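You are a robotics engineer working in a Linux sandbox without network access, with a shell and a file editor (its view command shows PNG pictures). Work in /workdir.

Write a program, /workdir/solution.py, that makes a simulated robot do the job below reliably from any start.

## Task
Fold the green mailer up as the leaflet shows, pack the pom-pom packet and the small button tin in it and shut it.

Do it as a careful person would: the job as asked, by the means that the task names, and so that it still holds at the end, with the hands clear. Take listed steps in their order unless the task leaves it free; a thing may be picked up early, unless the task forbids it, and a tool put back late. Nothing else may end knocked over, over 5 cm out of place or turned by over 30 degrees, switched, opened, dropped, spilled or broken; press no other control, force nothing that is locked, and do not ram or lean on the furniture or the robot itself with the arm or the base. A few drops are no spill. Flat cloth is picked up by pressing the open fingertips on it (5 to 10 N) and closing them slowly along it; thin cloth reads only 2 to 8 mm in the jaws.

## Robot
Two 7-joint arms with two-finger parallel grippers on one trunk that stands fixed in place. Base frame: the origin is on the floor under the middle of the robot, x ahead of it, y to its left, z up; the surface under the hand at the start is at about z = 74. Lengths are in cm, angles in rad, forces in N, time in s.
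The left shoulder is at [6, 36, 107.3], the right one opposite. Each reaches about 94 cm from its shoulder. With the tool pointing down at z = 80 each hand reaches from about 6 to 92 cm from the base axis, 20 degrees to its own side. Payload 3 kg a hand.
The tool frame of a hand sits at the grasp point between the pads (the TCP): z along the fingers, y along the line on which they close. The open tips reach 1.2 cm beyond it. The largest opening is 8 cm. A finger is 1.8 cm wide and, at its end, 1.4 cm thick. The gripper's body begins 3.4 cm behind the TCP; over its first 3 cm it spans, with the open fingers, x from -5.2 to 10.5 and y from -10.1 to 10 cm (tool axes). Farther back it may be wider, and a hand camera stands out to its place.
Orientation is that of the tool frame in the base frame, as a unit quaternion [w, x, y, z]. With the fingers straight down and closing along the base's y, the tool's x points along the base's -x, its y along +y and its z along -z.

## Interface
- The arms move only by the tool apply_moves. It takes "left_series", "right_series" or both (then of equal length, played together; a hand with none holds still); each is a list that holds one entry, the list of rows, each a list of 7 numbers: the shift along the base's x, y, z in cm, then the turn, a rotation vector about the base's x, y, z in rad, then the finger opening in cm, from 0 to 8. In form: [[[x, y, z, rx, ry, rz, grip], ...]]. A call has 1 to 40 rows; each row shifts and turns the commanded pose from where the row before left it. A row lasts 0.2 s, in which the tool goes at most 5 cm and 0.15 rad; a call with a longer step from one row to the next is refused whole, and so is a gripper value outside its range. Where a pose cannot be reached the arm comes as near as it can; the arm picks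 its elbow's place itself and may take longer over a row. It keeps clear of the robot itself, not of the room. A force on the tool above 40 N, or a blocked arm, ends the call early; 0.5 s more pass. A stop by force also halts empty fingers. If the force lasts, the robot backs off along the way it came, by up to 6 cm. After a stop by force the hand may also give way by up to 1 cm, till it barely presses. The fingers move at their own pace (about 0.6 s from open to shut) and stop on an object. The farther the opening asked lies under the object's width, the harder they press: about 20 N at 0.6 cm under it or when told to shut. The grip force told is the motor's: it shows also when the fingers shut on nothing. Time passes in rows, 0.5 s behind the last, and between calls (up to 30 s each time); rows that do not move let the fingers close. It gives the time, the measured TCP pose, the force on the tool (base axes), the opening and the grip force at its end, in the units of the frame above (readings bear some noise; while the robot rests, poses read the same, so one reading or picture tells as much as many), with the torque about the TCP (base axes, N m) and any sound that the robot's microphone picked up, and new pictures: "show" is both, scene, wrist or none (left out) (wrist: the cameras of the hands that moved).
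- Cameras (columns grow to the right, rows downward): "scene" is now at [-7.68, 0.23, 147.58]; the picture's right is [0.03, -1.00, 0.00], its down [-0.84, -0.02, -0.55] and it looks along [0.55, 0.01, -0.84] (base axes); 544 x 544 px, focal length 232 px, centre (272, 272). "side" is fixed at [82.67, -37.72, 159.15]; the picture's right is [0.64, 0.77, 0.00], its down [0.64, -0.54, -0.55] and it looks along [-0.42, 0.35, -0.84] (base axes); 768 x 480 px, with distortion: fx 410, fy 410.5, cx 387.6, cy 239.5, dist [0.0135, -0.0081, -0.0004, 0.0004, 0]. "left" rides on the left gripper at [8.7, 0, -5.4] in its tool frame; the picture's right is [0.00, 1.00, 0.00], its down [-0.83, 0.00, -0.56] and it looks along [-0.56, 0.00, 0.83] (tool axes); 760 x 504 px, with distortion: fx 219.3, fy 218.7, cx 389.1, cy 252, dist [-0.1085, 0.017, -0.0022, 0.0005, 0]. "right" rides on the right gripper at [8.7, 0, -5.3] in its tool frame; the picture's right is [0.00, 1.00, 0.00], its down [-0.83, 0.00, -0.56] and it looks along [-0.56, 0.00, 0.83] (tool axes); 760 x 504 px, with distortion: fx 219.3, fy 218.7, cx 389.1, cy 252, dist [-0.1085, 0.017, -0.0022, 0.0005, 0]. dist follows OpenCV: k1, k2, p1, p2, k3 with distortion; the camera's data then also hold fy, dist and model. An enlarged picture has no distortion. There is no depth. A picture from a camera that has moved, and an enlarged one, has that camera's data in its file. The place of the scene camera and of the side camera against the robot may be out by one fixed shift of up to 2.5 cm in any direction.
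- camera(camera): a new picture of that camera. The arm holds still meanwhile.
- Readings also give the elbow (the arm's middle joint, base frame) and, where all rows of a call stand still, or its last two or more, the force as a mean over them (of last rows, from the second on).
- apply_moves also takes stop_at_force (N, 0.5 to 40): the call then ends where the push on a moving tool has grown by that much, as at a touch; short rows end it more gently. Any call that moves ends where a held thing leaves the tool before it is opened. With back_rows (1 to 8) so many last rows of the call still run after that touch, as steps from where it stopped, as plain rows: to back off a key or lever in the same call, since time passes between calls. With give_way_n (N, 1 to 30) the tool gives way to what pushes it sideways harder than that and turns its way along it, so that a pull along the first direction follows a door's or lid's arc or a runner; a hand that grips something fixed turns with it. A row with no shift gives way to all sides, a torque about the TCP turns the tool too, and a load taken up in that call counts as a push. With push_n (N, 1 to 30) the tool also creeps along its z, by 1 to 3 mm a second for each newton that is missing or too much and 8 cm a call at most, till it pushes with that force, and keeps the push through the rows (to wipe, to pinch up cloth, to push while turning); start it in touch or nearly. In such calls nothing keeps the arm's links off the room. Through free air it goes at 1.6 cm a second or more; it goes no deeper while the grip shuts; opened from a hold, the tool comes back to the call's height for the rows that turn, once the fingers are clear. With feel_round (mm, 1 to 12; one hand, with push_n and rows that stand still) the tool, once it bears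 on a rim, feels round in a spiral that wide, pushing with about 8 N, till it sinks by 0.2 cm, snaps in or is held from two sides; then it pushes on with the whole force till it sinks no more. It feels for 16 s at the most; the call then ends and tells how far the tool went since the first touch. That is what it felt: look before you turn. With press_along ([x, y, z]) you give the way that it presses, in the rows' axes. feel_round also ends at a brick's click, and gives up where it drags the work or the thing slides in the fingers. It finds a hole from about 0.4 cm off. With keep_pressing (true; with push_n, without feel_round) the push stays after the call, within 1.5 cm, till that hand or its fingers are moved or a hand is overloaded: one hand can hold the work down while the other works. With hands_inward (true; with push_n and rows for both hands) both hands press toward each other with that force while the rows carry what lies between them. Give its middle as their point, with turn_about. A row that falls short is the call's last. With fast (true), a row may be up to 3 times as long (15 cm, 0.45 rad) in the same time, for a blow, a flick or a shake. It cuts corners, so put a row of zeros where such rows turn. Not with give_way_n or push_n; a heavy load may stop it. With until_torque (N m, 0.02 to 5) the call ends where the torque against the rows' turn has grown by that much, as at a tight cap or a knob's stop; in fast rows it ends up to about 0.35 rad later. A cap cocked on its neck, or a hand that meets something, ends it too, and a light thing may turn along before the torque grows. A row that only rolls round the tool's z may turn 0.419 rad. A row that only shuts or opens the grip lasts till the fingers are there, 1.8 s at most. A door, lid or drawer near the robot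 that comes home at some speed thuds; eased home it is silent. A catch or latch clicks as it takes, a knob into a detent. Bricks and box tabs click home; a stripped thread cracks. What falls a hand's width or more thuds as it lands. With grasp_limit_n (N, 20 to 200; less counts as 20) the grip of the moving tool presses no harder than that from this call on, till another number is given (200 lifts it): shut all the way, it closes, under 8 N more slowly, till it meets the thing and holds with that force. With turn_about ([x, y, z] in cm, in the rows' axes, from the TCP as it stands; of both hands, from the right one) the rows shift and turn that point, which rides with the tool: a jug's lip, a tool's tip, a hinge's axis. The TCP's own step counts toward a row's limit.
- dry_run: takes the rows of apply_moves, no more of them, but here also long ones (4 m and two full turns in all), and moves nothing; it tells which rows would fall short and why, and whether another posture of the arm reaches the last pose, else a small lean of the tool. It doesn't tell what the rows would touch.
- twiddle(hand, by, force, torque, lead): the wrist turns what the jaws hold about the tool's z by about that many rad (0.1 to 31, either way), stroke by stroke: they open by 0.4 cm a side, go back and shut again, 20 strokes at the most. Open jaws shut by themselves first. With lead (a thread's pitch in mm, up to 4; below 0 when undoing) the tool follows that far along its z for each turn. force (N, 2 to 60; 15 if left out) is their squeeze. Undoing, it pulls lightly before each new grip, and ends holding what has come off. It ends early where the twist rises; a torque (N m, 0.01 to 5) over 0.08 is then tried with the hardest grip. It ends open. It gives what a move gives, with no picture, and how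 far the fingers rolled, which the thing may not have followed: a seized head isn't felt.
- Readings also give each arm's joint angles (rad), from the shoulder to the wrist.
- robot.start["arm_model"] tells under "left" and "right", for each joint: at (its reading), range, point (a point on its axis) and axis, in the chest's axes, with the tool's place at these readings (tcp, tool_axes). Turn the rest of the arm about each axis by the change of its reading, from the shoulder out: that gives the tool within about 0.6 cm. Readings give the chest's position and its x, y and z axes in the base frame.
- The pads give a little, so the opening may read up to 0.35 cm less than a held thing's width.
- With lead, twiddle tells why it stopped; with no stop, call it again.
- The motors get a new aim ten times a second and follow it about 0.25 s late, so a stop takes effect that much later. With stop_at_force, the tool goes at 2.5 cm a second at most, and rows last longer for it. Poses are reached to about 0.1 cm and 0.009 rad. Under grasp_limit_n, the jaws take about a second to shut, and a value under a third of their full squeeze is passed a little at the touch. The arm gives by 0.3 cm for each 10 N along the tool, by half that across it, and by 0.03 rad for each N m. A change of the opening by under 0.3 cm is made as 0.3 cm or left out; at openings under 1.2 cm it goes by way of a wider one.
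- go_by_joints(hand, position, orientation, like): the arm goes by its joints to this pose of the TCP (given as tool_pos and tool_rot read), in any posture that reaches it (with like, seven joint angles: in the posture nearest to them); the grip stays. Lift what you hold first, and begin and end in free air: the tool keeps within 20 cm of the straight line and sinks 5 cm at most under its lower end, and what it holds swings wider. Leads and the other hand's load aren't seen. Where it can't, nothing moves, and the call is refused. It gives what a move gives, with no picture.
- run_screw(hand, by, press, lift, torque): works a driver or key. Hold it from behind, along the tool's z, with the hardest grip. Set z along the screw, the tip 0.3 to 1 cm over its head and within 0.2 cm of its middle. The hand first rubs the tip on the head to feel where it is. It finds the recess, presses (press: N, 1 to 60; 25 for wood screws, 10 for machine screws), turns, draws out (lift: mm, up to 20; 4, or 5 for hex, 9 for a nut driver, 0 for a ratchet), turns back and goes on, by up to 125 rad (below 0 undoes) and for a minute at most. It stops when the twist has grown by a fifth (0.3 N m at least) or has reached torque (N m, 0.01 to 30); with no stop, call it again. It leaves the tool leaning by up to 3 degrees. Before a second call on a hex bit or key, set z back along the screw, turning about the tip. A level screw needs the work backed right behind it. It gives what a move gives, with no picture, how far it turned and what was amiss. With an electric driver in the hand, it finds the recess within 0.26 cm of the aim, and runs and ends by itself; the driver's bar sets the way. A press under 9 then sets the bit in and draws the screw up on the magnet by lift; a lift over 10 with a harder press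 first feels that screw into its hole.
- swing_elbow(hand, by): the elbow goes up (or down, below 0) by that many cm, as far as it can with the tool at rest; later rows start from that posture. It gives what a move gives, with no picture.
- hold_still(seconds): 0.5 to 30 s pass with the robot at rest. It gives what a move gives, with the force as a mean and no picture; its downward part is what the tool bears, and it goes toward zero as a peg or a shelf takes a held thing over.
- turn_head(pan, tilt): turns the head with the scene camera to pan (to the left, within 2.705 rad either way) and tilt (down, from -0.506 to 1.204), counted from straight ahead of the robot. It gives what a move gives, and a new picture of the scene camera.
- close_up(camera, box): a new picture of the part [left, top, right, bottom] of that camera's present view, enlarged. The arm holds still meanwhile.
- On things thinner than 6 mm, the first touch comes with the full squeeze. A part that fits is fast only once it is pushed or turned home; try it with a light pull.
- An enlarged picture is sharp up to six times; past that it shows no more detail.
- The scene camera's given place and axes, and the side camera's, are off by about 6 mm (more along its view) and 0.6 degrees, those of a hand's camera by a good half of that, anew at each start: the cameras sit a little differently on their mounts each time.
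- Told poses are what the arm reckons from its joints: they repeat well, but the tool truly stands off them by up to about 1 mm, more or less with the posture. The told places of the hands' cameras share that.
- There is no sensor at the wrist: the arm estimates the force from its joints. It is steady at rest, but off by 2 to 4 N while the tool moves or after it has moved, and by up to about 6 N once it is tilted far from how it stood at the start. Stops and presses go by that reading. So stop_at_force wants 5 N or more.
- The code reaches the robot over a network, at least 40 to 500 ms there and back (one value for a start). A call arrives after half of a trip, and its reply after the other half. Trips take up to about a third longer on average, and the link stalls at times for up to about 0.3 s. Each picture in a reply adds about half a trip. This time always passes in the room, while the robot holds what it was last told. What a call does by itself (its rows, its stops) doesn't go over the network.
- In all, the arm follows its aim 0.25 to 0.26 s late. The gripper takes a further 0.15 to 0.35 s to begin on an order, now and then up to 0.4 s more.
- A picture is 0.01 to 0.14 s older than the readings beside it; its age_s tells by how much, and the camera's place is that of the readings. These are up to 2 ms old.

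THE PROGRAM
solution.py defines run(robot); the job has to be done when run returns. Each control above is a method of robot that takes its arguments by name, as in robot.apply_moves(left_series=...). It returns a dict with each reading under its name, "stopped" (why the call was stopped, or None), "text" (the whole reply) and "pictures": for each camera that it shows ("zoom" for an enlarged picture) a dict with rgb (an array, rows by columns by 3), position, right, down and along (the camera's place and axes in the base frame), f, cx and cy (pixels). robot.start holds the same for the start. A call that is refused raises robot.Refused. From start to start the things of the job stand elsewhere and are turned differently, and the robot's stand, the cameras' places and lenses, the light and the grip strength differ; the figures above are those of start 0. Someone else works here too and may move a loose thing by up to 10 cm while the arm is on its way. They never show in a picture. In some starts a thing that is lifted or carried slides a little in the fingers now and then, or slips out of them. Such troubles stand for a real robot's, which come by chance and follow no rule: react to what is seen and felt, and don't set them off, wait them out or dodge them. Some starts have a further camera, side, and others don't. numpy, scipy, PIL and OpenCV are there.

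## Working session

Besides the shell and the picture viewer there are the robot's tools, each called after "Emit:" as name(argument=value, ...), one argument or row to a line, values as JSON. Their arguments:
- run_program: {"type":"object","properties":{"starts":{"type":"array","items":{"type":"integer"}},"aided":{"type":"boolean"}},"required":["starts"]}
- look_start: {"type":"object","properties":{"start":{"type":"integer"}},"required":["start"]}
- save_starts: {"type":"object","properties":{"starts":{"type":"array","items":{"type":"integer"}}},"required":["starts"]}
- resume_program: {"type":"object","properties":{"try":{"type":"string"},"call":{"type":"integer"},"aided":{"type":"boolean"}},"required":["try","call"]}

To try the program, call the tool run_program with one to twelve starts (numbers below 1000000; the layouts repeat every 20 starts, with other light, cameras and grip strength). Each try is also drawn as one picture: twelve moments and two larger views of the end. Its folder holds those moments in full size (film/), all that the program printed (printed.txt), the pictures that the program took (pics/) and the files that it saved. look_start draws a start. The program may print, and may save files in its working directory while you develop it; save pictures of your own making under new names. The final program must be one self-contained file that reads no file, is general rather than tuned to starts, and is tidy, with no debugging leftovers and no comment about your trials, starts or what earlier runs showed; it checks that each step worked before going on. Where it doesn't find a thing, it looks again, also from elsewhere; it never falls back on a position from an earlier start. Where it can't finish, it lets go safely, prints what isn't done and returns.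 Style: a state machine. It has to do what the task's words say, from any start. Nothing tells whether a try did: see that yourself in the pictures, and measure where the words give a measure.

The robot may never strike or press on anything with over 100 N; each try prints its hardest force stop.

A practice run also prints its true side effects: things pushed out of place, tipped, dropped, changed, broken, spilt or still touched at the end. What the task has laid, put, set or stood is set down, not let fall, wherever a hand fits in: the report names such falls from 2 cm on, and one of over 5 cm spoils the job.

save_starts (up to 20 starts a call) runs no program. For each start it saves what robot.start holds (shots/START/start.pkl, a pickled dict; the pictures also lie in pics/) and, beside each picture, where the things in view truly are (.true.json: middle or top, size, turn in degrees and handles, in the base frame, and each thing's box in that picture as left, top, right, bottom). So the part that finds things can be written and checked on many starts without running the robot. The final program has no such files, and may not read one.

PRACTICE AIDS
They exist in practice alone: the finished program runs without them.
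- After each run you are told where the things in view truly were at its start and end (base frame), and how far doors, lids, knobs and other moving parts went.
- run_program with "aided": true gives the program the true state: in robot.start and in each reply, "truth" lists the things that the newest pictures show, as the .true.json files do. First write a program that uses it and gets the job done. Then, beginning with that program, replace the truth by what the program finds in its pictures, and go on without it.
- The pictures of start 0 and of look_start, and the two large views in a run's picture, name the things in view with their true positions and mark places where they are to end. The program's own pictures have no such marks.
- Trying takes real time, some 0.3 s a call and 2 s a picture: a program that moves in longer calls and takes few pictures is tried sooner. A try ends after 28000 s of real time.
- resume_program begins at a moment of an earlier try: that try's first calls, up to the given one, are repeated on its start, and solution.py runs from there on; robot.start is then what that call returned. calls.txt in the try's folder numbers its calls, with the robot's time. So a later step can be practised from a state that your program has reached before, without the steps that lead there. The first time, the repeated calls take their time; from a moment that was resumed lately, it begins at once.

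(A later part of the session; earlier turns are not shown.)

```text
truly, parts that move: green mailer right lid wing turns from 90 (shut) to 0 (open) degrees: 0 at the start, 0 to 156.9 on the way, 91.7 at the end; green mailer front wall turns from 90 (shut) to 0 (open) degrees: 0 at the start, 0 to 149.2 on the way, 89.3 at the end; green mailer lid turns from 90 (shut) to 0 (open) degrees: -0 at the start, -39.9 to 91.5 on the way, 91.5 at the end; green mailer tuck flap turns from 90 (shut) to 0 (open) degrees: -0 at the start, -0 to 119.6 on the way, 88.1 at the end; green mailer right back ear turns from 90 (shut) to 0 (open) degrees: 0 at the start, -42.5 to 160.4 on the way, 89.5 at the end; green mailer back wall turns from 90 (shut) to 0 (open) degrees: -0 at the start, -0 to 151.9 on the way, 90.9 at the end; green mailer left front ear turns from 90 (shut) to 0 (open) degrees: -0 at the start, -37.2 to 143.1 on the way, 89.5 at the end; green mailer right front ear turns from 90 (shut) to 0 (open) degrees: -0 at the start, -37.2 to 137.3 on the way, 89.5 at the end
Trying to make room for the blank: stopped in row 15 (right hand): the held thing left the tool; the commanded pose is now the measured one
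The mailer is folded, packed and shut.

start 168: the program ran to its end; ended at 1060 s after 552 calls; force stops 0; side effects: none; picture: runs/103_start168/film.png
truly, at the start (base frame, cm): green mailer middle [52.5, 4.2, 74.1], turned -27.0 degrees; pom-pom packet middle [54.8, 38.3, 74.9], turned -125.0 degrees; green mailer inside top [52.7, 4.6, 74.3], turned -27.0 degrees; small button tin middle [45.7, -21.4, 74.9], turned 88.0 degrees; green mailer front wall middle [48.6, -3.6, 74.1], turned to 0.0 degrees (shut 90.0, open 0.0); green mailer right front ear middle [58.9, -8.7, 74.1], turned to -0.0 degrees (shut 90.0, open 0.0); green mailer left lid wing middle [51.0, 24.5, 74.1], turned to 0.0 degrees (shut 90.0, open 0.0); green mailer left back ear middle [46.2, 17.1, 74.1], turned to 0.0 degrees (shut 90.0, open 0.0); green mailer left front ear middle [38.3, 1.7, 74.1], turned to -0.0 degrees (shut 90.0, open 0.0); green mailer right outer wall middle [63.7, -1.4, 74.1], turned to -0.0 degrees (shut 90.0, open 0.0); green mailer lid middle [60.4, 19.8, 74.1], turned to -0.0 degrees (shut 90.0, open 0.0); green mailer tuck flap middle [64.1, 27.1, 74.1], turned to -0.0 degrees (shut 90.0, open 0.0); green mailer right wall top middle [66.8, -3.0, 74.1], turned to 0.0 degrees (shut 90.0, open 0.0); green mailer left inner wall middle [35.2, 13.0, 74.1], turned to 0.0 degrees (shut 90.0, open 0.0); green mailer left wall top middle [38.3, 11.4, 74.1], turned to -0.0 degrees (shut 90.0, open 0.0); green mailer left outer wall middle [41.4, 9.8, 74.1], turned to -0.0 degrees (shut 90.0, open 0.0)
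truly, at the end (base frame, cm): green mailer middle [52.8, 0.7, 74.1], turned -86.0 degrees; pom-pom packet middle [52.8, 4.0, 75.2], turned -176.0 degrees; green mailer inside top [53.2, 0.7, 74.3], turned -86.0 degrees; small button tin middle [53.2, -2.2, 75.2], turned 92.0 degrees; green mailer left wall top middle [52.2, 9.7, 80.5], turned to 89.9 degrees (shut 90.0, open 0.0); green mailer right wall top middle [53.3, -8.3, 80.4], turned to 92.1 degrees (shut 90.0, open 0.0); green mailer left outer wall middle [52.2, 10.0, 77.3], turned to 89.6 degrees (shut 90.0, open 0.0); green mailer left front ear middle [49.0, 9.4, 77.2], turned to 89.5 degrees (shut 90.0, open 0.0); green mailer left inner wall middle [52.2, 9.3, 77.4], turned to 89.4 degrees (shut 90.0, open 0.0); green mailer left lid wing middle [52.4, 8.7, 77.9], turned to 93.8 degrees (shut 90.0, open 0.0); green mailer right front ear middle [50.2, -8.5, 77.2], turned to 89.5 degrees (shut 90.0, open 0.0); green mailer left back ear middle [55.3, 9.9, 77.1], turned to 89.5 degrees (shut 90.0, open 0.0); green mailer right outer wall middle [53.4, -8.7, 77.3], turned to 89.6 degrees (shut 90.0, open 0.0); green mailer right lid wing middle [53.4, -7.4, 77.9], turned to 91.8 degrees (shut 90.0, open 0.0); green mailer right inner wall middle [53.3, -8.0, 77.3], turned to 87.2 degrees (shut 90.0, open 0.0); green mailer right back ear middle [56.4, -8.1, 77.1], turned to 89.5 degrees (shut 90.0, open 0.0)
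truly, parts that move: green mailer front wall turns from 90 (shut) to 0 (open) degrees: 0 at the start, 0 to 148.6 on the way, 89.3 at the end; green mailer right front ear turns from 90 (shut) to 0 (open) degrees: -0 at the start, -34.4 to 139.5 on the way, 89.5 at the end; green mailer left lid wing turns from 90 (shut) to 0 (open) degrees: 0 at the start, -3.3 to 160.8 on the way, 93.8 at the end; green mailer left back ear turns from 90 (shut) to 0 (open) degrees: 0 at the start, -44.3 to 155.7 on the way, 89.5 at the end; green mailer left front ear turns from 90 (shut) to 0 (open) degrees: -0 at the start, -34.4 to 139.8 on the way, 89.5 at the end; green mailer right outer wall turns from 90 (shut) to 0 (open) degrees: -0 at the start, -0 to 90.4 on the way, 89.6 at the end; green mailer lid turns from 90 (shut) to 0 (open) degrees: -0 at the start, -39.7 to 91.5 on the way, 91.5 at the end; green mailer tuck flap turns from 90 (shut) to 0 (open) degrees: -0 at the start, -0 to 115.1 on the way, 88.1 at the end
Trying to pack the button tin: the button tin isn't under the hand
The mailer is folded, packed and shut.

start 169: the program ran to its end; ended at 1089 s after 535 calls; force stops 0; side effects: none; picture: runs/103_start169/film.png
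truly, at the start (base frame, cm): green mailer middle [48.4, -9.9, 74.1], turned -79.0 degrees; pom-pom packet middle [52.4, 18.7, 74.9], turned -60.0 degrees; green mailer inside top [48.8, -9.8, 74.3], turned -79.0 degrees; small button tin middle [42.3, -33.6, 74.9], turned -32.0 degrees; green mailer left wall top middle [45.4, 5.8, 74.1], turned to 0.0 degrees (shut 90.0, open 0.0); green mailer left inner wall middle [44.8, 9.2, 74.1], turned to 0.0 degrees (shut 90.0, open 0.0); green mailer left outer wall middle [46.1, 2.4, 74.1], turned to -0.0 degrees (shut 90.0, open 0.0); green mailer left back ear middle [54.8, 3.1, 74.1], turned to 0.0 degrees (shut 90.0, open 0.0); green mailer left front ear middle [37.7, -0.2, 74.1], turned to -0.0 degrees (shut 90.0, open 0.0); green mailer left lid wing middle [63.6, 3.8, 74.1], turned to 0.0 degrees (shut 90.0, open 0.0); green mailer right inner wall middle [52.0, -28.9, 74.1], turned to 0.0 degrees (shut 90.0, open 0.0); green mailer back wall middle [57.1, -8.2, 74.1], turned to -0.0 degrees (shut 90.0, open 0.0); green mailer right wall top middle [51.4, -25.6, 74.1], turned to 0.0 degrees (shut 90.0, open 0.0); green mailer front wall middle [39.8, -11.5, 74.1], turned to 0.0 degrees (shut 90.0, open 0.0); green mailer right outer wall middle [50.7, -22.1, 74.1], turned to -0.0 degrees (shut 90.0, open 0.0); green mailer lid middle [65.5, -6.6, 74.1], turned to -0.0 degrees (shut 90.0, open 0.0)
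truly, at the end (base frame, cm): green mailer middle [52.2, 0.2, 74.1], turned -89.0 degrees; pom-pom packet middle [52.1, 3.2, 75.2], turned 1.0 degrees; green mailer inside top [52.6, 0.3, 74.3], turned -89.0 degrees; small button tin middle [52.2, -2.7, 75.2], turned -32.0 degrees; green mailer left wall top middle [52.2, 9.3, 80.5], turned to 87.5 degrees (shut 90.0, open 0.0); green mailer right wall top middle [52.3, -8.8, 80.4], turned to 91.7 degrees (shut 90.0, open 0.0); green mailer left outer wall middle [52.2, 9.6, 77.3], turned to 89.6 degrees (shut 90.0, open 0.0); green mailer left front ear middle [49.0, 9.2, 77.2], turned to 89.5 degrees (shut 90.0, open 0.0); end board middle [55.5, 45.3, 79.1], turned -90.0 degrees; green mailer right front ear middle [49.1, -8.8, 77.2], turned to 89.5 degrees (shut 90.0, open 0.0); green mailer right outer wall middle [52.3, -9.1, 77.3], turned to 89.6 degrees (shut 90.0, open 0.0); green mailer left lid wing middle [52.3, 8.4, 77.9], turned to 91.8 degrees (shut 90.0, open 0.0); green mailer left inner wall middle [52.2, 8.9, 77.4], turned to 91.8 degrees (shut 90.0, open 0.0); green mailer right lid wing middle [52.4, -7.8, 77.9], turned to 93.1 degrees (shut 90.0, open 0.0); green mailer right inner wall middle [52.3, -8.4, 77.3], turned to 87.7 degrees (shut 90.0, open 0.0); green mailer left back ear middle [55.2, 9.3, 77.1], turned to 89.5 degrees (shut 90.0, open 0.0)
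truly, parts that move: green mailer left wall top turns from 90 (shut) to 0 (open) degrees: 0 at the start, -0.1 to 99.5 on the way, 87.5 at the end; green mailer left inner wall turns from 90 (shut) to 0 (open) degrees: 0 at the start, 0 to 114.9 on the way, 91.8 at the end; green mailer left outer wall turns from 90 (shut) to 0 (open) degrees: -0 at the start, -1.5 to 90.4 on the way, 89.6 at the end; green mailer left back ear turns from 90 (shut) to 0 (open) degrees: 0 at the start, -48.2 to 155.7 on the way, 89.5 at the end; green mailer left front ear turns from 90 (shut) to 0 (open) degrees: -0 at the start, -32.7 to 139.9 on the way, 89.5 at the end; green mailer left lid wing turns from 90 (shut) to 0 (open) degrees: 0 at the start, -3.7 to 157.1 on the way, 91.8 at the end; green mailer right inner wall turns from 90 (shut) to 0 (open) degrees: 0 at the start, 0 to 108.7 on the way, 87.7 at the end; green mailer back wall turns from 90 (shut) to 0 (open) degrees: -0 at the start, -0 to 153.5 on the way, 91 at the end
The mailer is folded, packed and shut.

start 170: the program ran to its end; ended at 1182 s after 573 calls; force stops 0; side effects: none; picture: runs/103_start170/film.png
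truly, at the start (base frame, cm): green mailer middle [47.2, 4.4, 74.1], turned 148.0 degrees; pom-pom packet middle [38.6, 41.7, 74.9], turned -117.0 degrees; green mailer inside top [47.0, 4.1, 74.3], turned 148.0 degrees; small button tin middle [56.1, -21.8, 74.9], turned 111.0 degrees; green mailer right front ear middle [42.1, 17.8, 74.1], turned to -0.0 degrees (shut 90.0, open 0.0); green mailer front wall middle [51.8, 11.8, 74.1], turned to 0.0 degrees (shut 90.0, open 0.0); end board middle [50.5, 55.3, 79.1], turned -90.0 degrees; green mailer right outer wall middle [36.6, 11.0, 74.1], turned to -0.0 degrees (shut 90.0, open 0.0); green mailer right wall top middle [33.6, 12.9, 74.1], turned to -0.0 degrees (shut 90.0, open 0.0); green mailer left inner wall middle [63.6, -5.9, 74.1], turned to 0.0 degrees (shut 90.0, open 0.0); green mailer right inner wall middle [30.7, 14.7, 74.1], turned to 0.0 degrees (shut 90.0, open 0.0); green mailer left back ear middle [52.3, -9.1, 74.1], turned to 0.0 degrees (shut 90.0, open 0.0); green mailer left lid wing middle [46.8, -16.0, 74.1], turned to 0.0 degrees (shut 90.0, open 0.0); green mailer left wall top middle [60.7, -4.1, 74.1], turned to 0.0 degrees (shut 90.0, open 0.0); green mailer left front ear middle [61.5, 5.6, 74.1], turned to -0.0 degrees (shut 90.0, open 0.0); green mailer left outer wall middle [57.8, -2.3, 74.1], turned to -0.0 degrees (shut 90.0, open 0.0)
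truly, at the end (base frame, cm): green mailer middle [52.4, 0.0, 74.1], turned -88.0 degrees; pom-pom packet middle [52.4, 3.0, 75.2], turned -179.0 degrees; green mailer inside top [52.8, 0.0, 74.3], turned -88.0 degrees; small button tin middle [52.3, -3.0, 75.2], turned 113.0 degrees; green mailer left wall top middle [52.1, 9.0, 80.5], turned to 89.8 degrees (shut 90.0, open 0.0); green mailer right wall top middle [52.7, -9.0, 80.5], turned to 87.2 degrees (shut 90.0, open 0.0); green mailer left outer wall middle [52.1, 9.4, 77.3], turned to 89.6 degrees (shut 90.0, open 0.0); green mailer right front ear middle [49.5, -9.1, 77.2], turned to 89.5 degrees (shut 90.0, open 0.0); green mailer left front ear middle [49.0, 8.9, 77.2], turned to 89.5 degrees (shut 90.0, open 0.0); green mailer right outer wall middle [52.7, -9.3, 77.3], turned to 89.6 degrees (shut 90.0, open 0.0); green mailer left lid wing middle [52.3, 8.1, 77.9], turned to 92.6 degrees (shut 90.0, open 0.0); green mailer left inner wall middle [52.2, 8.6, 77.4], turned to 89.5 degrees (shut 90.0, open 0.0); green mailer right inner wall middle [52.7, -8.6, 77.4], turned to 92.1 degrees (shut 90.0, open 0.0); green mailer right lid wing middle [52.8, -8.1, 77.9], turned to 92.9 degrees (shut 90.0, open 0.0); green mailer left back ear middle [55.2, 9.1, 77.1], turned to 89.5 degrees (shut 90.0, open 0.0); green mailer right back ear middle [55.8, -8.9, 77.1], turned to 89.5 degrees (shut 90.0, open 0.0)
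truly, parts that move: green mailer right front ear turns from 90 (shut) to 0 (open) degrees: -0 at the start, -39.7 to 138.7 on the way, 89.5 at the end; green mailer front wall turns from 90 (shut) to 0 (open) degrees: 0 at the start, 0 to 149.8 on the way, 89.3 at the end; green mailer right outer wall turns from 90 (shut) to 0 (open) degrees: -0 at the start, -0.1 to 90.4 on the way, 89.6 at the end; green mailer right wall top turns from 90 (shut) to 0 (open) degrees: -0 at the start, -0.3 to 98.9 on the way, 87.2 at the end; green mailer left inner wall turns from 90 (shut) to 0 (open) degrees: 0 at the start, 0 to 109.8 on the way, 89.5 at the end; green mailer right inner wall turns from 90 (shut) to 0 (open) degrees: 0 at the start, -0.1 to 111 on the way, 92.1 at the end; green mailer left back ear turns from 90 (shut) to 0 (open) degrees: 0 at the start, -39.2 to 153.3 on the way, 89.5 at the end; green mailer left lid wing turns from 90 (shut) to 0 (open) degrees: 0 at the start, -3.2 to 158.1 on the way, 92.6 at the end
The mailer is folded, packed and shut.

start 171: the program ran to its end; ended at 1014 s after 504 calls; force stops 0; side effects: none; picture: runs/103_start171/film.png
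truly, at the start (base frame, cm): green mailer middle [48.3, 3.5, 74.1], turned -98.0 degrees; pom-pom packet middle [54.3, 44.6, 74.9], turned 39.0 degrees; green mailer inside top [48.7, 3.4, 74.3], turned -98.0 degrees; small button tin middle [53.1, -24.8, 74.9], turned -66.0 degrees; green mailer right inner wall middle [45.5, -15.7, 74.1], turned to 0.0 degrees (shut 90.0, open 0.0); green mailer right wall top middle [46.0, -12.3, 74.1], turned to 0.0 degrees (shut 90.0, open 0.0); green mailer right back ear middle [55.2, -9.1, 74.1], turned to 0.0 degrees (shut 90.0, open 0.0); green mailer right outer wall middle [46.5, -8.9, 74.1], turned to -0.0 degrees (shut 90.0, open 0.0); green mailer right lid wing middle [64.1, -9.5, 74.1], turned to 0.0 degrees (shut 90.0, open 0.0); green mailer left inner wall middle [51.2, 22.7, 74.1], turned to 0.0 degrees (shut 90.0, open 0.0); green mailer left wall top middle [50.7, 19.3, 74.1], turned to 0.0 degrees (shut 90.0, open 0.0); green mailer right front ear middle [38.1, -6.6, 74.1], turned to -0.0 degrees (shut 90.0, open 0.0); green mailer left outer wall middle [50.1, 15.9, 74.1], turned to -0.0 degrees (shut 90.0, open 0.0); green mailer left front ear middle [41.4, 16.1, 74.1], turned to -0.0 degrees (shut 90.0, open 0.0); green mailer back wall middle [57.0, 2.2, 74.1], turned to -0.0 degrees (shut 90.0, open 0.0); green mailer lid middle [65.6, 0.9, 74.1], turned to -0.0 degrees (shut 90.0, open 0.0)
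truly, at the end (base frame, cm): green mailer middle [52.1, 0.6, 74.1], turned -86.0 degrees; pom-pom packet middle [52.0, 3.5, 75.2], turned 5.0 degrees; green mailer inside top [52.5, 0.6, 74.3], turned -86.0 degrees; small button tin middle [52.8, -2.4, 75.2], turned -63.0 degrees; green mailer left wall top middle [51.5, 9.6, 80.4], turned to 90.5 degrees (shut 90.0, open 0.0); green mailer right wall top middle [52.7, -8.4, 80.5], turned to 90.3 degrees (shut 90.0, open 0.0); green mailer left outer wall middle [51.5, 9.9, 77.3], turned to 89.6 degrees (shut 90.0, open 0.0); green mailer left front ear middle [48.4, 9.4, 77.2], turned to 89.5 degrees (shut 90.0, open 0.0); green mailer left lid wing middle [51.7, 8.7, 77.9], turned to 92.4 degrees (shut 90.0, open 0.0); green mailer left inner wall middle [51.6, 9.2, 77.3], turned to 88.8 degrees (shut 90.0, open 0.0); green mailer right front ear middle [49.5, -8.6, 77.2], turned to 89.5 degrees (shut 90.0, open 0.0); green mailer left back ear middle [54.6, 9.8, 77.1], turned to 89.5 degrees (shut 90.0, open 0.0); green mailer right outer wall middle [52.7, -8.8, 77.3], turned to 89.6 degrees (shut 90.0, open 0.0); green mailer right lid wing middle [52.7, -7.6, 77.9], turned to 89.1 degrees (shut 90.0, open 0.0); green mailer right inner wall middle [52.6, -8.0, 77.3], turned to 89.1 degrees (shut 90.0, open 0.0); green mailer right back ear middle [55.8, -8.2, 77.1], turned to 89.5 degrees (shut 90.0, open 0.0)
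truly, parts that move: green mailer right inner wall turns from 90 (shut) to 0 (open) degrees: 0 at the start, 0 to 109.6 on the way, 89.1 at the end; green mailer right wall top turns from 90 (shut) to 0 (open) degrees: 0 at the start, -0.2 to 99.1 on the way, 90.3 at the end; green mailer right back ear turns from 90 (shut) to 0 (open) degrees: 0 at the start, -44.3 to 159.9 on the way, 89.5 at the end; green mailer right outer wall turns from 90 (shut) to 0 (open) degrees: -0 at the start, -0.3 to 90.4 on the way, 89.6 at the end; green mailer right lid wing turns from 90 (shut) to 0 (open) degrees: 0 at the start, 0 to 152.6 on the way, 89.1 at the end; green mailer left inner wall turns from 90 (shut) to 0 (open) degrees: 0 at the start, 0 to 108.4 on the way, 88.8 at the end; green mailer left wall top turns from 90 (shut) to 0 (open) degrees: 0 at the start, -0.2 to 99.5 on the way, 90.5 at the end; green mailer right front ear turns from 90 (shut) to 0 (open) degrees: -0 at the start, -40.9 to 138.6 on the way, 89.5 at the end
The mailer is folded, packed and shut.

start 172: the program ran to its end; ended at 429 s after 234 calls; force stops 1, the hardest at 40 N; side effects: none; picture: runs/103_start172/film.png
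truly, at the start (base frame, cm): green mailer middle [35.2, 4.0, 74.1], turned -106.0 degrees; pom-pom packet middle [42.8, 40.3, 74.9], turned -169.0 degrees; green mailer inside top [35.6, 3.9, 74.3], turned -106.0 degrees; small button tin middle [31.2, -28.9, 74.9], turned -120.0 degrees; green mailer right lid wing middle [49.2, -10.8, 74.1], turned to 0.0 degrees (shut 90.0, open 0.0); green mailer tuck flap middle [60.0, -2.9, 74.1], turned to -0.0 degrees (shut 90.0, open 0.0); green mailer lid middle [52.0, -0.7, 74.1], turned to -0.0 degrees (shut 90.0, open 0.0); green mailer right back ear middle [40.5, -9.4, 74.1], turned to 0.0 degrees (shut 90.0, open 0.0); green mailer back wall middle [43.7, 1.6, 74.1], turned to -0.0 degrees (shut 90.0, open 0.0); green mailer left lid wing middle [54.9, 9.4, 74.1], turned to 0.0 degrees (shut 90.0, open 0.0); end board middle [45.5, 55.3, 79.1], turned -90.0 degrees; green mailer right outer wall middle [31.8, -8.0, 74.1], turned to -0.0 degrees (shut 90.0, open 0.0); green mailer right wall top middle [30.9, -11.4, 74.1], turned to 0.0 degrees (shut 90.0, open 0.0); green mailer left back ear middle [46.7, 12.7, 74.1], turned to 0.0 degrees (shut 90.0, open 0.0); mailer leaflet middle [79.6, 10.0, 87.3], turned -85.0 degrees; green mailer right inner wall middle [30.0, -14.7, 74.1], turned to 0.0 degrees (shut 90.0, open 0.0)
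truly, at the end (base frame, cm): green mailer middle [35.9, 0.3, 74.2], turned -93.0 degrees; pom-pom packet middle [56.9, 33.6, 74.9], turned -125.0 degrees; green mailer inside top [36.3, 0.3, 74.3], turned -93.0 degrees; small button tin middle [57.4, -33.7, 74.9], turned -119.0 degrees; green mailer left lid wing middle [42.0, 10.5, 86.0], turned to 0.5 degrees (shut 90.0, open 0.0); green mailer right lid wing middle [40.9, -10.5, 86.0], turned to 0.0 degrees (shut 90.0, open 0.0); green mailer left back ear middle [43.0, 11.3, 77.2], turned to -20.1 degrees (shut 90.0, open 0.0); green mailer right back ear middle [41.8, -11.4, 77.2], turned to -20.0 degrees (shut 90.0, open 0.0); green mailer left inner wall middle [36.9, 19.7, 74.1], turned to 0.1 degrees (shut 90.0, open 0.0); green mailer tuck flap middle [41.2, 0.0, 94.2], turned to 0.8 degrees (shut 90.0, open 0.0); green mailer right inner wall middle [34.9, -19.1, 74.2], turned to 0.0 degrees (shut 90.0, open 0.0); green mailer left wall top middle [36.7, 16.3, 74.2], turned to -0.1 degrees (shut 90.0, open 0.0); green mailer right wall top middle [35.0, -15.7, 74.2], turned to 0.1 degrees (shut 90.0, open 0.0); green mailer left outer wall middle [36.5, 12.8, 74.2], turned to 0.0 degrees (shut 90.0, open 0.0); green mailer lid middle [41.4, 0.0, 85.9], turned to 1.5 degrees (shut 90.0, open 0.0); green mailer right outer wall middle [35.2, -12.2, 74.2], turned to 0.0 degrees (shut 90.0, open 0.0)
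truly, parts that move: green mailer right lid wing turns from 90 (shut) to 0 (open) degrees: 0 at the start, 0 to 0 on the way, 0 at the end; green mailer tuck flap turns from 90 (shut) to 0 (open) degrees: -0 at the start, -0 to 2.1 on the way, 0.8 at the end; green mailer lid turns from 90 (shut) to 0 (open) degrees: -0 at the start, -1.7 to 9.3 on the way, 1.5 at the end; green mailer right back ear turns from 90 (shut) to 0 (open) degrees: 0 at the start, -44.4 to 0 on the way, -20 at the end; green mailer back wall turns from 90 (shut) to 0 (open) degrees: -0 at the start, -0 to 152.4 on the way, 89.6 at the end; green mailer left lid wing turns from 90 (shut) to 0 (open) degrees: 0 at the start, 0 to 0.8 on the way, 0.5 at the end; green mailer right outer wall turns from 90 (shut) to 0 (open) degrees: -0 at the start, -0 to 0.1 on the way, 0 at the end; green mailer right wall top turns from 90 (shut) to 0 (open) degrees: 0 at the start, 0 to 0.1 on the way, 0.1 at the end
Trying to raise the back wall: stopped in row 5 (left hand): the force on the tool passed its limit at 40 N (the readings are from after the stop); the commanded pose is now the measured one
Trying to raise the back wall: the right hand can't reach
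Trying to raise the back wall: the right hand can't reach
Trying to raise the back wall: the right hand can't reach
Not done: raise the back wall; bring the mailer within easy reach; turn in the right back ear; turn in the right front ear; turn in the left back ear; turn in the left front ear; raise the right outer wall; lock the right inner wall; raise the left outer wall; lock the left inner wall; level the right wall's top; level the left wall's top; pack the pom-pom packet; pack the button tin; fold the right wing; fold the left wing; fold the tuck flap; shut the lid

start 173: the program ran to its end; ended at 1131 s after 573 calls; force stops 0; side effects: none; picture: runs/103_start173/film.png
truly, at the start (base frame, cm): green mailer middle [41.0, 3.8, 74.1], turned -109.0 degrees; pom-pom packet middle [35.8, 29.4, 74.9], turned 108.0 degrees; green mailer inside top [41.4, 3.7, 74.3], turned -109.0 degrees; small button tin middle [37.2, -32.4, 74.9], turned -41.0 degrees; green mailer right lid wing middle [54.0, -11.9, 74.1], turned to 0.0 degrees (shut 90.0, open 0.0); green mailer right back ear middle [45.4, -9.9, 74.1], turned to 0.0 degrees (shut 90.0, open 0.0); green mailer right inner wall middle [34.6, -14.5, 74.1], turned to 0.0 degrees (shut 90.0, open 0.0); green mailer right wall top middle [35.7, -11.3, 74.1], turned to 0.0 degrees (shut 90.0, open 0.0); green mailer lid middle [57.5, -1.9, 74.1], turned to -0.0 degrees (shut 90.0, open 0.0); green mailer right outer wall middle [36.9, -8.0, 74.1], turned to -0.0 degrees (shut 90.0, open 0.0); green mailer tuck flap middle [65.3, -4.7, 74.1], turned to -0.0 degrees (shut 90.0, open 0.0); green mailer left inner wall middle [47.4, 22.1, 74.1], turned to 0.0 degrees (shut 90.0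, open 0.0); green mailer left wall top middle [46.3, 18.9, 74.1], turned to 0.0 degrees (shut 90.0, open 0.0); green mailer back wall middle [49.3, 0.9, 74.1], turned to -0.0 degrees (shut 90.0, open 0.0); green mailer left outer wall middle [45.1, 15.6, 74.1], turned to -0.0 degrees (shut 90.0, open 0.0); green mailer left back ear middle [53.0, 11.8, 74.1], turned to 0.0 degrees (shut 90.0, open 0.0)
truly, at the end (base frame, cm): green mailer middle [52.5, 0.1, 74.1], turned -90.0 degrees; pom-pom packet middle [52.8, 3.1, 75.2], turned 179.0 degrees; green mailer inside top [52.9, 0.1, 74.3], turned -90.0 degrees; small button tin middle [52.7, -2.7, 75.2], turned -44.0 degrees; green mailer left wall top middle [52.5, 9.1, 80.4], turned to 90.8 degrees (shut 90.0, open 0.0); green mailer right wall top middle [52.4, -8.9, 80.5], turned to 88.4 degrees (shut 90.0, open 0.0); green mailer left front ear middle [49.4, 9.2, 77.2], turned to 89.5 degrees (shut 90.0, open 0.0); green mailer left outer wall middle [52.5, 9.5, 77.3], turned to 89.6 degrees (shut 90.0, open 0.0); green mailer right outer wall middle [52.4, -9.2, 77.3], turned to 89.6 degrees (shut 90.0, open 0.0); green mailer right front ear middle [49.2, -8.9, 77.2], turned to 89.5 degrees (shut 90.0, open 0.0); green mailer left lid wing middle [52.6, 8.2, 77.9], turned to 92.6 degrees (shut 90.0, open 0.0); green mailer left inner wall middle [52.5, 8.8, 77.3], turned to 88.5 degrees (shut 90.0, open 0.0); green mailer right inner wall middle [52.4, -8.5, 77.4], turned to 90.9 degrees (shut 90.0, open 0.0); green mailer right lid wing middle [52.5, -8.0, 77.9], turned to 92.9 degrees (shut 90.0, open 0.0); green mailer left back ear middle [55.6, 9.1, 77.1], turned to 89.5 degrees (shut 90.0, open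 0.0); green mailer right back ear middle [55.5, -8.9, 77.1], turned to 89.5 degrees (shut 90.0, open 0.0)
truly, parts that move: green mailer right lid wing turns from 90 (shut) to 0 (open) degrees: 0 at the start, 0 to 159.3 on the way, 92.9 at the end; green mailer right back ear turns from 90 (shut) to 0 (open) degrees: 0 at the start, -43.7 to 157.1 on the way, 89.5 at the end; green mailer right inner wall turns from 90 (shut) to 0 (open) degrees: 0 at the start, 0 to 110 on the way, 90.9 at the end; green mailer right wall top turns from 90 (shut) to 0 (open) degrees: 0 at the start, -0.1 to 99.2 on the way, 88.4 at the end; green mailer lid turns from 90 (shut) to 0 (open) degrees: -0 at the start, -39.9 to 91.5 on the way, 91.5 at the end; green mailer right outer wall turns from 90 (shut) to 0 (open) degrees: -0 at the start, -0.2 to 90.4 on the way, 89.6 at the end; green mailer tuck flap turns from 90 (shut) to 0 (open) degrees: -0 at the start, -0 to 115.9 on the way, 88.1 at the end; green mailer left inner wall turns from 90 (shut) to 0 (open) degrees: 0 at the start, 0 to 106.2 on the way, 88.5 at the end
Trying to loosen the back wall: stopped in row 10 (right hand): the held thing left the tool; the commanded pose is now the measured one
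The mailer is folded, packed and shut.

start 174: the program ran to its end; ended at 1198 s after 551 calls; force stops 0; side effects: none; picture: runs/103_start174/film.png
truly, at the start (base frame, cm): green mailer middle [41.5, 1.4, 74.1], turned -90.0 degrees; pom-pom packet middle [45.9, 38.7, 74.9], turned 144.0 degrees; green mailer inside top [41.9, 1.4, 74.3], turned -90.0 degrees; small button tin middle [38.8, -35.1, 74.9], turned -34.0 degrees; green mailer left inner wall middle [41.6, 20.8, 74.1], turned to 0.0 degrees (shut 90.0, open 0.0); green mailer left wall top middle [41.6, 17.4, 74.1], turned to 0.0 degrees (shut 90.0, open 0.0); green mailer left back ear middle [50.3, 12.9, 74.1], turned to 0.0 degrees (shut 90.0, open 0.0); green mailer left outer wall middle [41.6, 13.9, 74.1], turned to -0.0 degrees (shut 90.0, open 0.0); green mailer left lid wing middle [59.1, 11.8, 74.1], turned to 0.0 degrees (shut 90.0, open 0.0); green mailer right lid wing middle [59.0, -9.2, 74.1], turned to 0.0 degrees (shut 90.0, open 0.0); mailer leaflet middle [81.6, -11.2, 87.3], turned -90.0 degrees; green mailer left front ear middle [32.9, 13.0, 74.1], turned to -0.0 degrees (shut 90.0, open 0.0); green mailer right back ear middle [50.1, -10.1, 74.1], turned to 0.0 degrees (shut 90.0, open 0.0); green mailer back wall middle [50.4, 1.4, 74.1], turned to -0.0 degrees (shut 90.0, open 0.0); green mailer lid middle [59.0, 1.3, 74.1], turned to -0.0 degrees (shut 90.0, open 0.0); green mailer right inner wall middle [41.4, -18.0, 74.1], turned to 0.0 degrees (shut 90.0, open 0.0)
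truly, at the end (base frame, cm): green mailer middle [52.6, 0.4, 74.1], turned -88.0 degrees; pom-pom packet middle [52.8, 3.5, 75.2], turned -178.0 degrees; green mailer inside top [53.0, 0.4, 74.3], turned -88.0 degrees; small button tin middle [52.8, -2.6, 75.2], turned -32.0 degrees; green mailer left wall top middle [52.3, 9.4, 80.5], turned to 87.7 degrees (shut 90.0, open 0.0); green mailer right wall top middle [52.9, -8.6, 80.4], turned to 92.4 degrees (shut 90.0, open 0.0); green mailer left outer wall middle [52.3, 9.8, 77.3], turned to 89.6 degrees (shut 90.0, open 0.0); green mailer left front ear middle [49.1, 9.3, 77.2], turned to 89.5 degrees (shut 90.0, open 0.0); green mailer left lid wing middle [52.4, 8.5, 77.9], turned to 92.8 degrees (shut 90.0, open 0.0); green mailer left inner wall middle [52.3, 9.1, 77.4], turned to 91.7 degrees (shut 90.0, open 0.0); green mailer right front ear middle [49.7, -8.7, 77.2], turned to 89.5 degrees (shut 90.0, open 0.0); green mailer right outer wall middle [52.9, -8.9, 77.3], turned to 89.6 degrees (shut 90.0, open 0.0); green mailer left back ear middle [55.4, 9.5, 77.1], turned to 89.5 degrees (shut 90.0, open 0.0); green mailer right lid wing middle [53.0, -7.7, 77.9], turned to 91.2 degrees (shut 90.0, open 0.0); green mailer right inner wall middle [52.9, -8.2, 77.3], turned to 87.0 degrees (shut 90.0, open 0.0); green mailer right back ear middle [56.0, -8.5, 77.1], turned to 89.5 degrees (shut 90.0, open 0.0)
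truly, parts that move: green mailer left inner wall turns from 90 (shut) to 0 (open) degrees: 0 at the start, 0 to 109.7 on the way, 91.7 at the end; green mailer left wall top turns from 90 (shut) to 0 (open) degrees: 0 at the start, -0.1 to 99.2 on the way, 87.7 at the end; green mailer left back ear turns from 90 (shut) to 0 (open) degrees: 0 at the start, -46.7 to 155.7 on the way, 89.5 at the end; green mailer left outer wall turns from 90 (shut) to 0 (open) degrees: -0 at the start, -0.9 to 90.4 on the way, 89.6 at the end; green mailer left lid wing turns from 90 (shut) to 0 (open) degrees: 0 at the start, -4.8 to 158.5 on the way, 92.8 at the end; green mailer right lid wing turns from 90 (shut) to 0 (open) degrees: 0 at the start, 0 to 155.8 on the way, 91.2 at the end; green mailer left front ear turns from 90 (shut) to 0 (open) degrees: -0 at the start, -36.7 to 135.6 on the way, 89.5 at the end; green mailer right back ear turns from 90 (shut) to 0 (open) degrees: 0 at the start, -46.7 to 162.9 on the way, 89.5 at the end
The mailer is folded, packed and shut.

start 175: the program ran to its end; ended at 995 s after 525 calls; force stops 0; side effects: none; picture: runs/103_start175/film.png
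truly, at the start (base frame, cm): green mailer middle [48.0, -5.0, 74.1], turned -71.0 degrees; pom-pom packet middle [48.7, 37.9, 74.9], turned 66.0 degrees; green mailer inside top [48.4, -4.8, 74.3], turned -71.0 degrees; small button tin middle [53.1, -38.1, 74.9], turned -72.0 degrees; green mailer left lid wing middle [61.1, 10.7, 74.1], turned to 0.0 degrees (shut 90.0, open 0.0); green mailer left back ear middle [52.5, 8.7, 74.1], turned to 0.0 degrees (shut 90.0, open 0.0); green mailer left inner wall middle [41.7, 13.4, 74.1], turned to 0.0 degrees (shut 90.0, open 0.0); green mailer left wall top middle [42.8, 10.1, 74.1], turned to 0.0 degrees (shut 90.0, open 0.0); green mailer lid middle [64.5, 0.8, 74.1], turned to -0.0 degrees (shut 90.0, open 0.0); green mailer tuck flap middle [72.3, 3.5, 74.1], turned to -0.0 degrees (shut 90.0, open 0.0); green mailer left outer wall middle [43.9, 6.8, 74.1], turned to -0.0 degrees (shut 90.0, open 0.0); green mailer right inner wall middle [54.4, -23.3, 74.1], turned to 0.0 degrees (shut 90.0, open 0.0); green mailer back wall middle [56.4, -2.1, 74.1], turned to -0.0 degrees (shut 90.0, open 0.0); green mailer right wall top middle [53.3, -20.1, 74.1], turned to 0.0 degrees (shut 90.0, open 0.0); end board middle [55.5, 50.3, 79.1], turned -90.0 degrees; green mailer right back ear middle [60.0, -13.0, 74.1], turned to 0.0 degrees (shut 90.0, open 0.0)
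truly, at the end (base frame, cm): green mailer middle [52.4, -0.2, 74.1], turned -90.0 degrees; pom-pom packet middle [52.3, 2.6, 75.2], turned 0.0 degrees; green mailer inside top [52.8, -0.2, 74.3], turned -90.0 degrees; small button tin middle [52.0, -3.2, 75.2], turned -71.0 degrees; green mailer right wall top middle [52.4, -9.2, 80.5], turned to 90.0 degrees (shut 90.0, open 0.0); green mailer left wall top middle [52.3, 8.8, 80.5], turned to 86.7 degrees (shut 90.0, open 0.0); green mailer right front ear middle [49.2, -9.2, 77.2], turned to 89.5 degrees (shut 90.0, open 0.0); green mailer right outer wall middle [52.4, -9.6, 77.3], turned to 89.6 degrees (shut 90.0, open 0.0); green mailer left outer wall middle [52.3, 9.1, 77.3], turned to 89.6 degrees (shut 90.0, open 0.0); green mailer left front ear middle [49.2, 8.8, 77.2], turned to 89.5 degrees (shut 90.0, open 0.0); green mailer right inner wall middle [52.4, -8.9, 77.4], turned to 89.3 degrees (shut 90.0, open 0.0); green mailer right lid wing middle [52.5, -8.3, 77.9], turned to 93.4 degrees (shut 90.0, open 0.0); green mailer left inner wall middle [52.3, 8.4, 77.4], turned to 92.6 degrees (shut 90.0, open 0.0); green mailer left lid wing middle [52.5, 7.9, 77.9], turned to 93.0 degrees (shut 90.0, open 0.0); green mailer right back ear middle [55.5, -9.2, 77.1], turned to 89.5 degrees (shut 90.0, open 0.0); green mailer left back ear middle [55.4, 8.8, 77.1], turned to 89.5 degrees (shut 90.0, open 0.0)
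truly, parts that move: green mailer left lid wing turns from 90 (shut) to 0 (open) degrees: 0 at the start, -2.2 to 159.3 on the way, 93 at the end; green mailer left back ear turns from 90 (shut) to 0 (open) degrees: 0 at the start, -41.2 to 156.4 on the way, 89.5 at the end; green mailer left inner wall turns from 90 (shut) to 0 (open) degrees: 0 at the start, 0 to 109 on the way, 92.6 at the end; green mailer left wall top turns from 90 (shut) to 0 (open) degrees: 0 at the start, -0.2 to 99.5 on the way, 86.7 at the end; green mailer lid turns from 90 (shut) to 0 (open) degrees: -0 at the start, -39.6 to 91.5 on the way, 91.5 at the end; green mailer tuck flap turns from 90 (shut) to 0 (open) degrees: -0 at the start, -0 to 115.4 on the way, 88.1 at the end; green mailer left outer wall turns from 90 (shut) to 0 (open) degrees: -0 at the start, -0.7 to 90.4 on the way, 89.6 at the end; green mailer right inner wall turns from 90 (shut) to 0 (open) degrees: 0 at the start, 0 to 109.7 on the way, 89.3 at the end
The mailer is folded, packed and shut.

start 176: the program ran to its end; ended at 1086 s after 539 calls; force stops 0; side effects: none; picture: runs/103_start176/film.png
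truly, at the start (base frame, cm): green mailer middle [53.7, -4.0, 74.1], turned -144.0 degrees; pom-pom packet middle [56.2, 21.6, 74.9], turned -4.0 degrees; green mailer inside top [54.0, -4.3, 74.3], turned -144.0 degrees; small button tin middle [46.4, -27.8, 74.9], turned -144.0 degrees; green mailer right lid wing middle [55.7, -24.3, 74.1], turned to 0.0 degrees (shut 90.0, open 0.0); green mailer right back ear middle [49.6, -17.8, 74.1], turned to 0.0 degrees (shut 90.0, open 0.0); green mailer tuck flap middle [69.0, -24.7, 74.1], turned to -0.0 degrees (shut 90.0, open 0.0); green mailer lid middle [64.1, -18.0, 74.1], turned to -0.0 degrees (shut 90.0, open 0.0); green mailer left front ear middle [57.8, 9.8, 74.1], turned to -0.0 degrees (shut 90.0, open 0.0); green mailer back wall middle [59.0, -11.1, 74.1], turned to -0.0 degrees (shut 90.0, open 0.0); green mailer front wall middle [48.5, 3.1, 74.1], turned to 0.0 degrees (shut 90.0, open 0.0); green mailer right wall top middle [40.9, -13.5, 74.1], turned to -0.0 degrees (shut 90.0, open 0.0); green mailer right outer wall middle [43.7, -11.4, 74.1], turned to -0.0 degrees (shut 90.0, open 0.0); green mailer right inner wall middle [38.1, -15.5, 74.1], turned to -0.0 degrees (shut 90.0, open 0.0); green mailer left outer wall middle [63.8, 3.5, 74.1], turned to -0.0 degrees (shut 90.0, open 0.0); green mailer left lid wing middle [72.6, -11.8, 74.1], turned to 0.0 degrees (shut 90.0, open 0.0)
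truly, at the end (base frame, cm): green mailer middle [52.1, 0.2, 74.1], turned -88.0 degrees; pom-pom packet middle [52.3, 3.1, 75.2], turned 3.0 degrees; green mailer inside top [52.5, 0.2, 74.3], turned -88.0 degrees; small button tin middle [52.2, -2.7, 75.2], turned -142.0 degrees; green mailer left wall top middle [51.7, 9.2, 80.4], turned to 90.6 degrees (shut 90.0, open 0.0); green mailer right wall top middle [52.5, -8.8, 80.5], turned to 89.2 degrees (shut 90.0, open 0.0); green mailer left outer wall middle [51.7, 9.5, 77.3], turned to 89.6 degrees (shut 90.0, open 0.0); green mailer left front ear middle [48.5, 9.1, 77.2], turned to 89.5 degrees (shut 90.0, open 0.0); green mailer right front ear middle [49.3, -9.0, 77.2], turned to 89.5 degrees (shut 90.0, open 0.0); green mailer right outer wall middle [52.5, -9.2, 77.3], turned to 89.6 degrees (shut 90.0, open 0.0); green mailer left lid wing middle [51.9, 8.3, 77.9], turned to 92.7 degrees (shut 90.0, open 0.0); green mailer left inner wall middle [51.7, 8.8, 77.3], turned to 88.7 degrees (shut 90.0, open 0.0); green mailer right lid wing middle [52.5, -7.9, 77.9], turned to 92.7 degrees (shut 90.0, open 0.0); green mailer right inner wall middle [52.4, -8.5, 77.4], turned to 90.1 degrees (shut 90.0, open 0.0); green mailer left back ear middle [54.8, 9.3, 77.1], turned to 89.5 degrees (shut 90.0, open 0.0); green mailer right back ear middle [55.5, -8.7, 77.1], turned to 89.5 degrees (shut 90.0, open 0.0)
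truly, parts that move: green mailer right lid wing turns from 90 (shut) to 0 (open) degrees: 0 at the start, -0.1 to 158.8 on the way, 92.7 at the end; green mailer right back ear turns from 90 (shut) to 0 (open) degrees: 0 at the start, -42.8 to 159.4 on the way, 89.5 at the end; green mailer tuck flap turns from 90 (shut) to 0 (open) degrees: -0 at the start, -0 to 113.9 on the way, 88.1 at the end; green mailer lid turns from 90 (shut) to 0 (open) degrees: -0 at the start, -40.6 to 91.5 on the way, 91.5 at the end; green mailer left front ear turns from 90 (shut) to 0 (open) degrees: -0 at the start, -38 to 139.8 on the way, 89.5 at the end; green mailer back wall turns from 90 (shut) to 0 (open) degrees: -0 at the start, -0 to 152 on the way, 90.9 at the end; green mailer front wall turns from 90 (shut) to 0 (open) degrees: 0 at the start, 0 to 149.4 on the way, 89.3 at the end; green mailer right wall top turns from 90 (shut) to 0 (open) degrees: -0 at the start, -0.1 to 99.2 on the way, 89.2 at the end
The mailer is folded, packed and shut.
```

```bash
cd /workdir; ls; ls runs | tail -20; wc -l src/*; cat runs/103_start165/printed.txt; cat runs/103_start172/printed.txt
```

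```text
__pycache__
dev
pics
runs
shots
solution.py
src
start0
097_start161
097_start162
097_start164
098_start154
099_start154
100_start154
101_start154
102_start154
103_start165
103_start166
103_start167
103_start168
103_start169
103_start170
103_start171
103_start172
103_start173
103_start174
103_start175
103_start176
  182 src/1_geometry.py
  305 src/2_vision.py
  159 src/3_arms.py
  260 src/4_strokes.py
  110 src/5_pushing.py
  153 src/6_cell.py
  418 src/7_job.py
 1587 total
Trying to fold the tuck flap: the fingers haven't got the card
Trying to fold the tuck flap: the fingers haven't got the card
Trying to fold the tuck flap: the left hand can't reach
Trying to fold the tuck flap: the left hand can't reach
Not done: fold the tuck flap; shut the lid
Trying to raise the back wall: stopped in row 5 (left hand): the force on the tool passed its limit at 40 N (the readings are from after the stop); the commanded pose is now the measured one
Trying to raise the back wall: the right hand can't reach
Trying to raise the back wall: the right hand can't reach
Trying to raise the back wall: the right hand can't reach
Not done: raise the back wall; bring the mailer within easy reach; turn in the right back ear; turn in the right front ear; turn in the left back ear; turn in the left front ear; raise the right outer wall; lock the right inner wall; raise the left outer wall; lock the left inner wall; level the right wall's top; level the left wall's top; pack the pom-pom packet; pack the button tin; fold the right wing; fold the left wing; fold the tuck flap; shut the lid
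```

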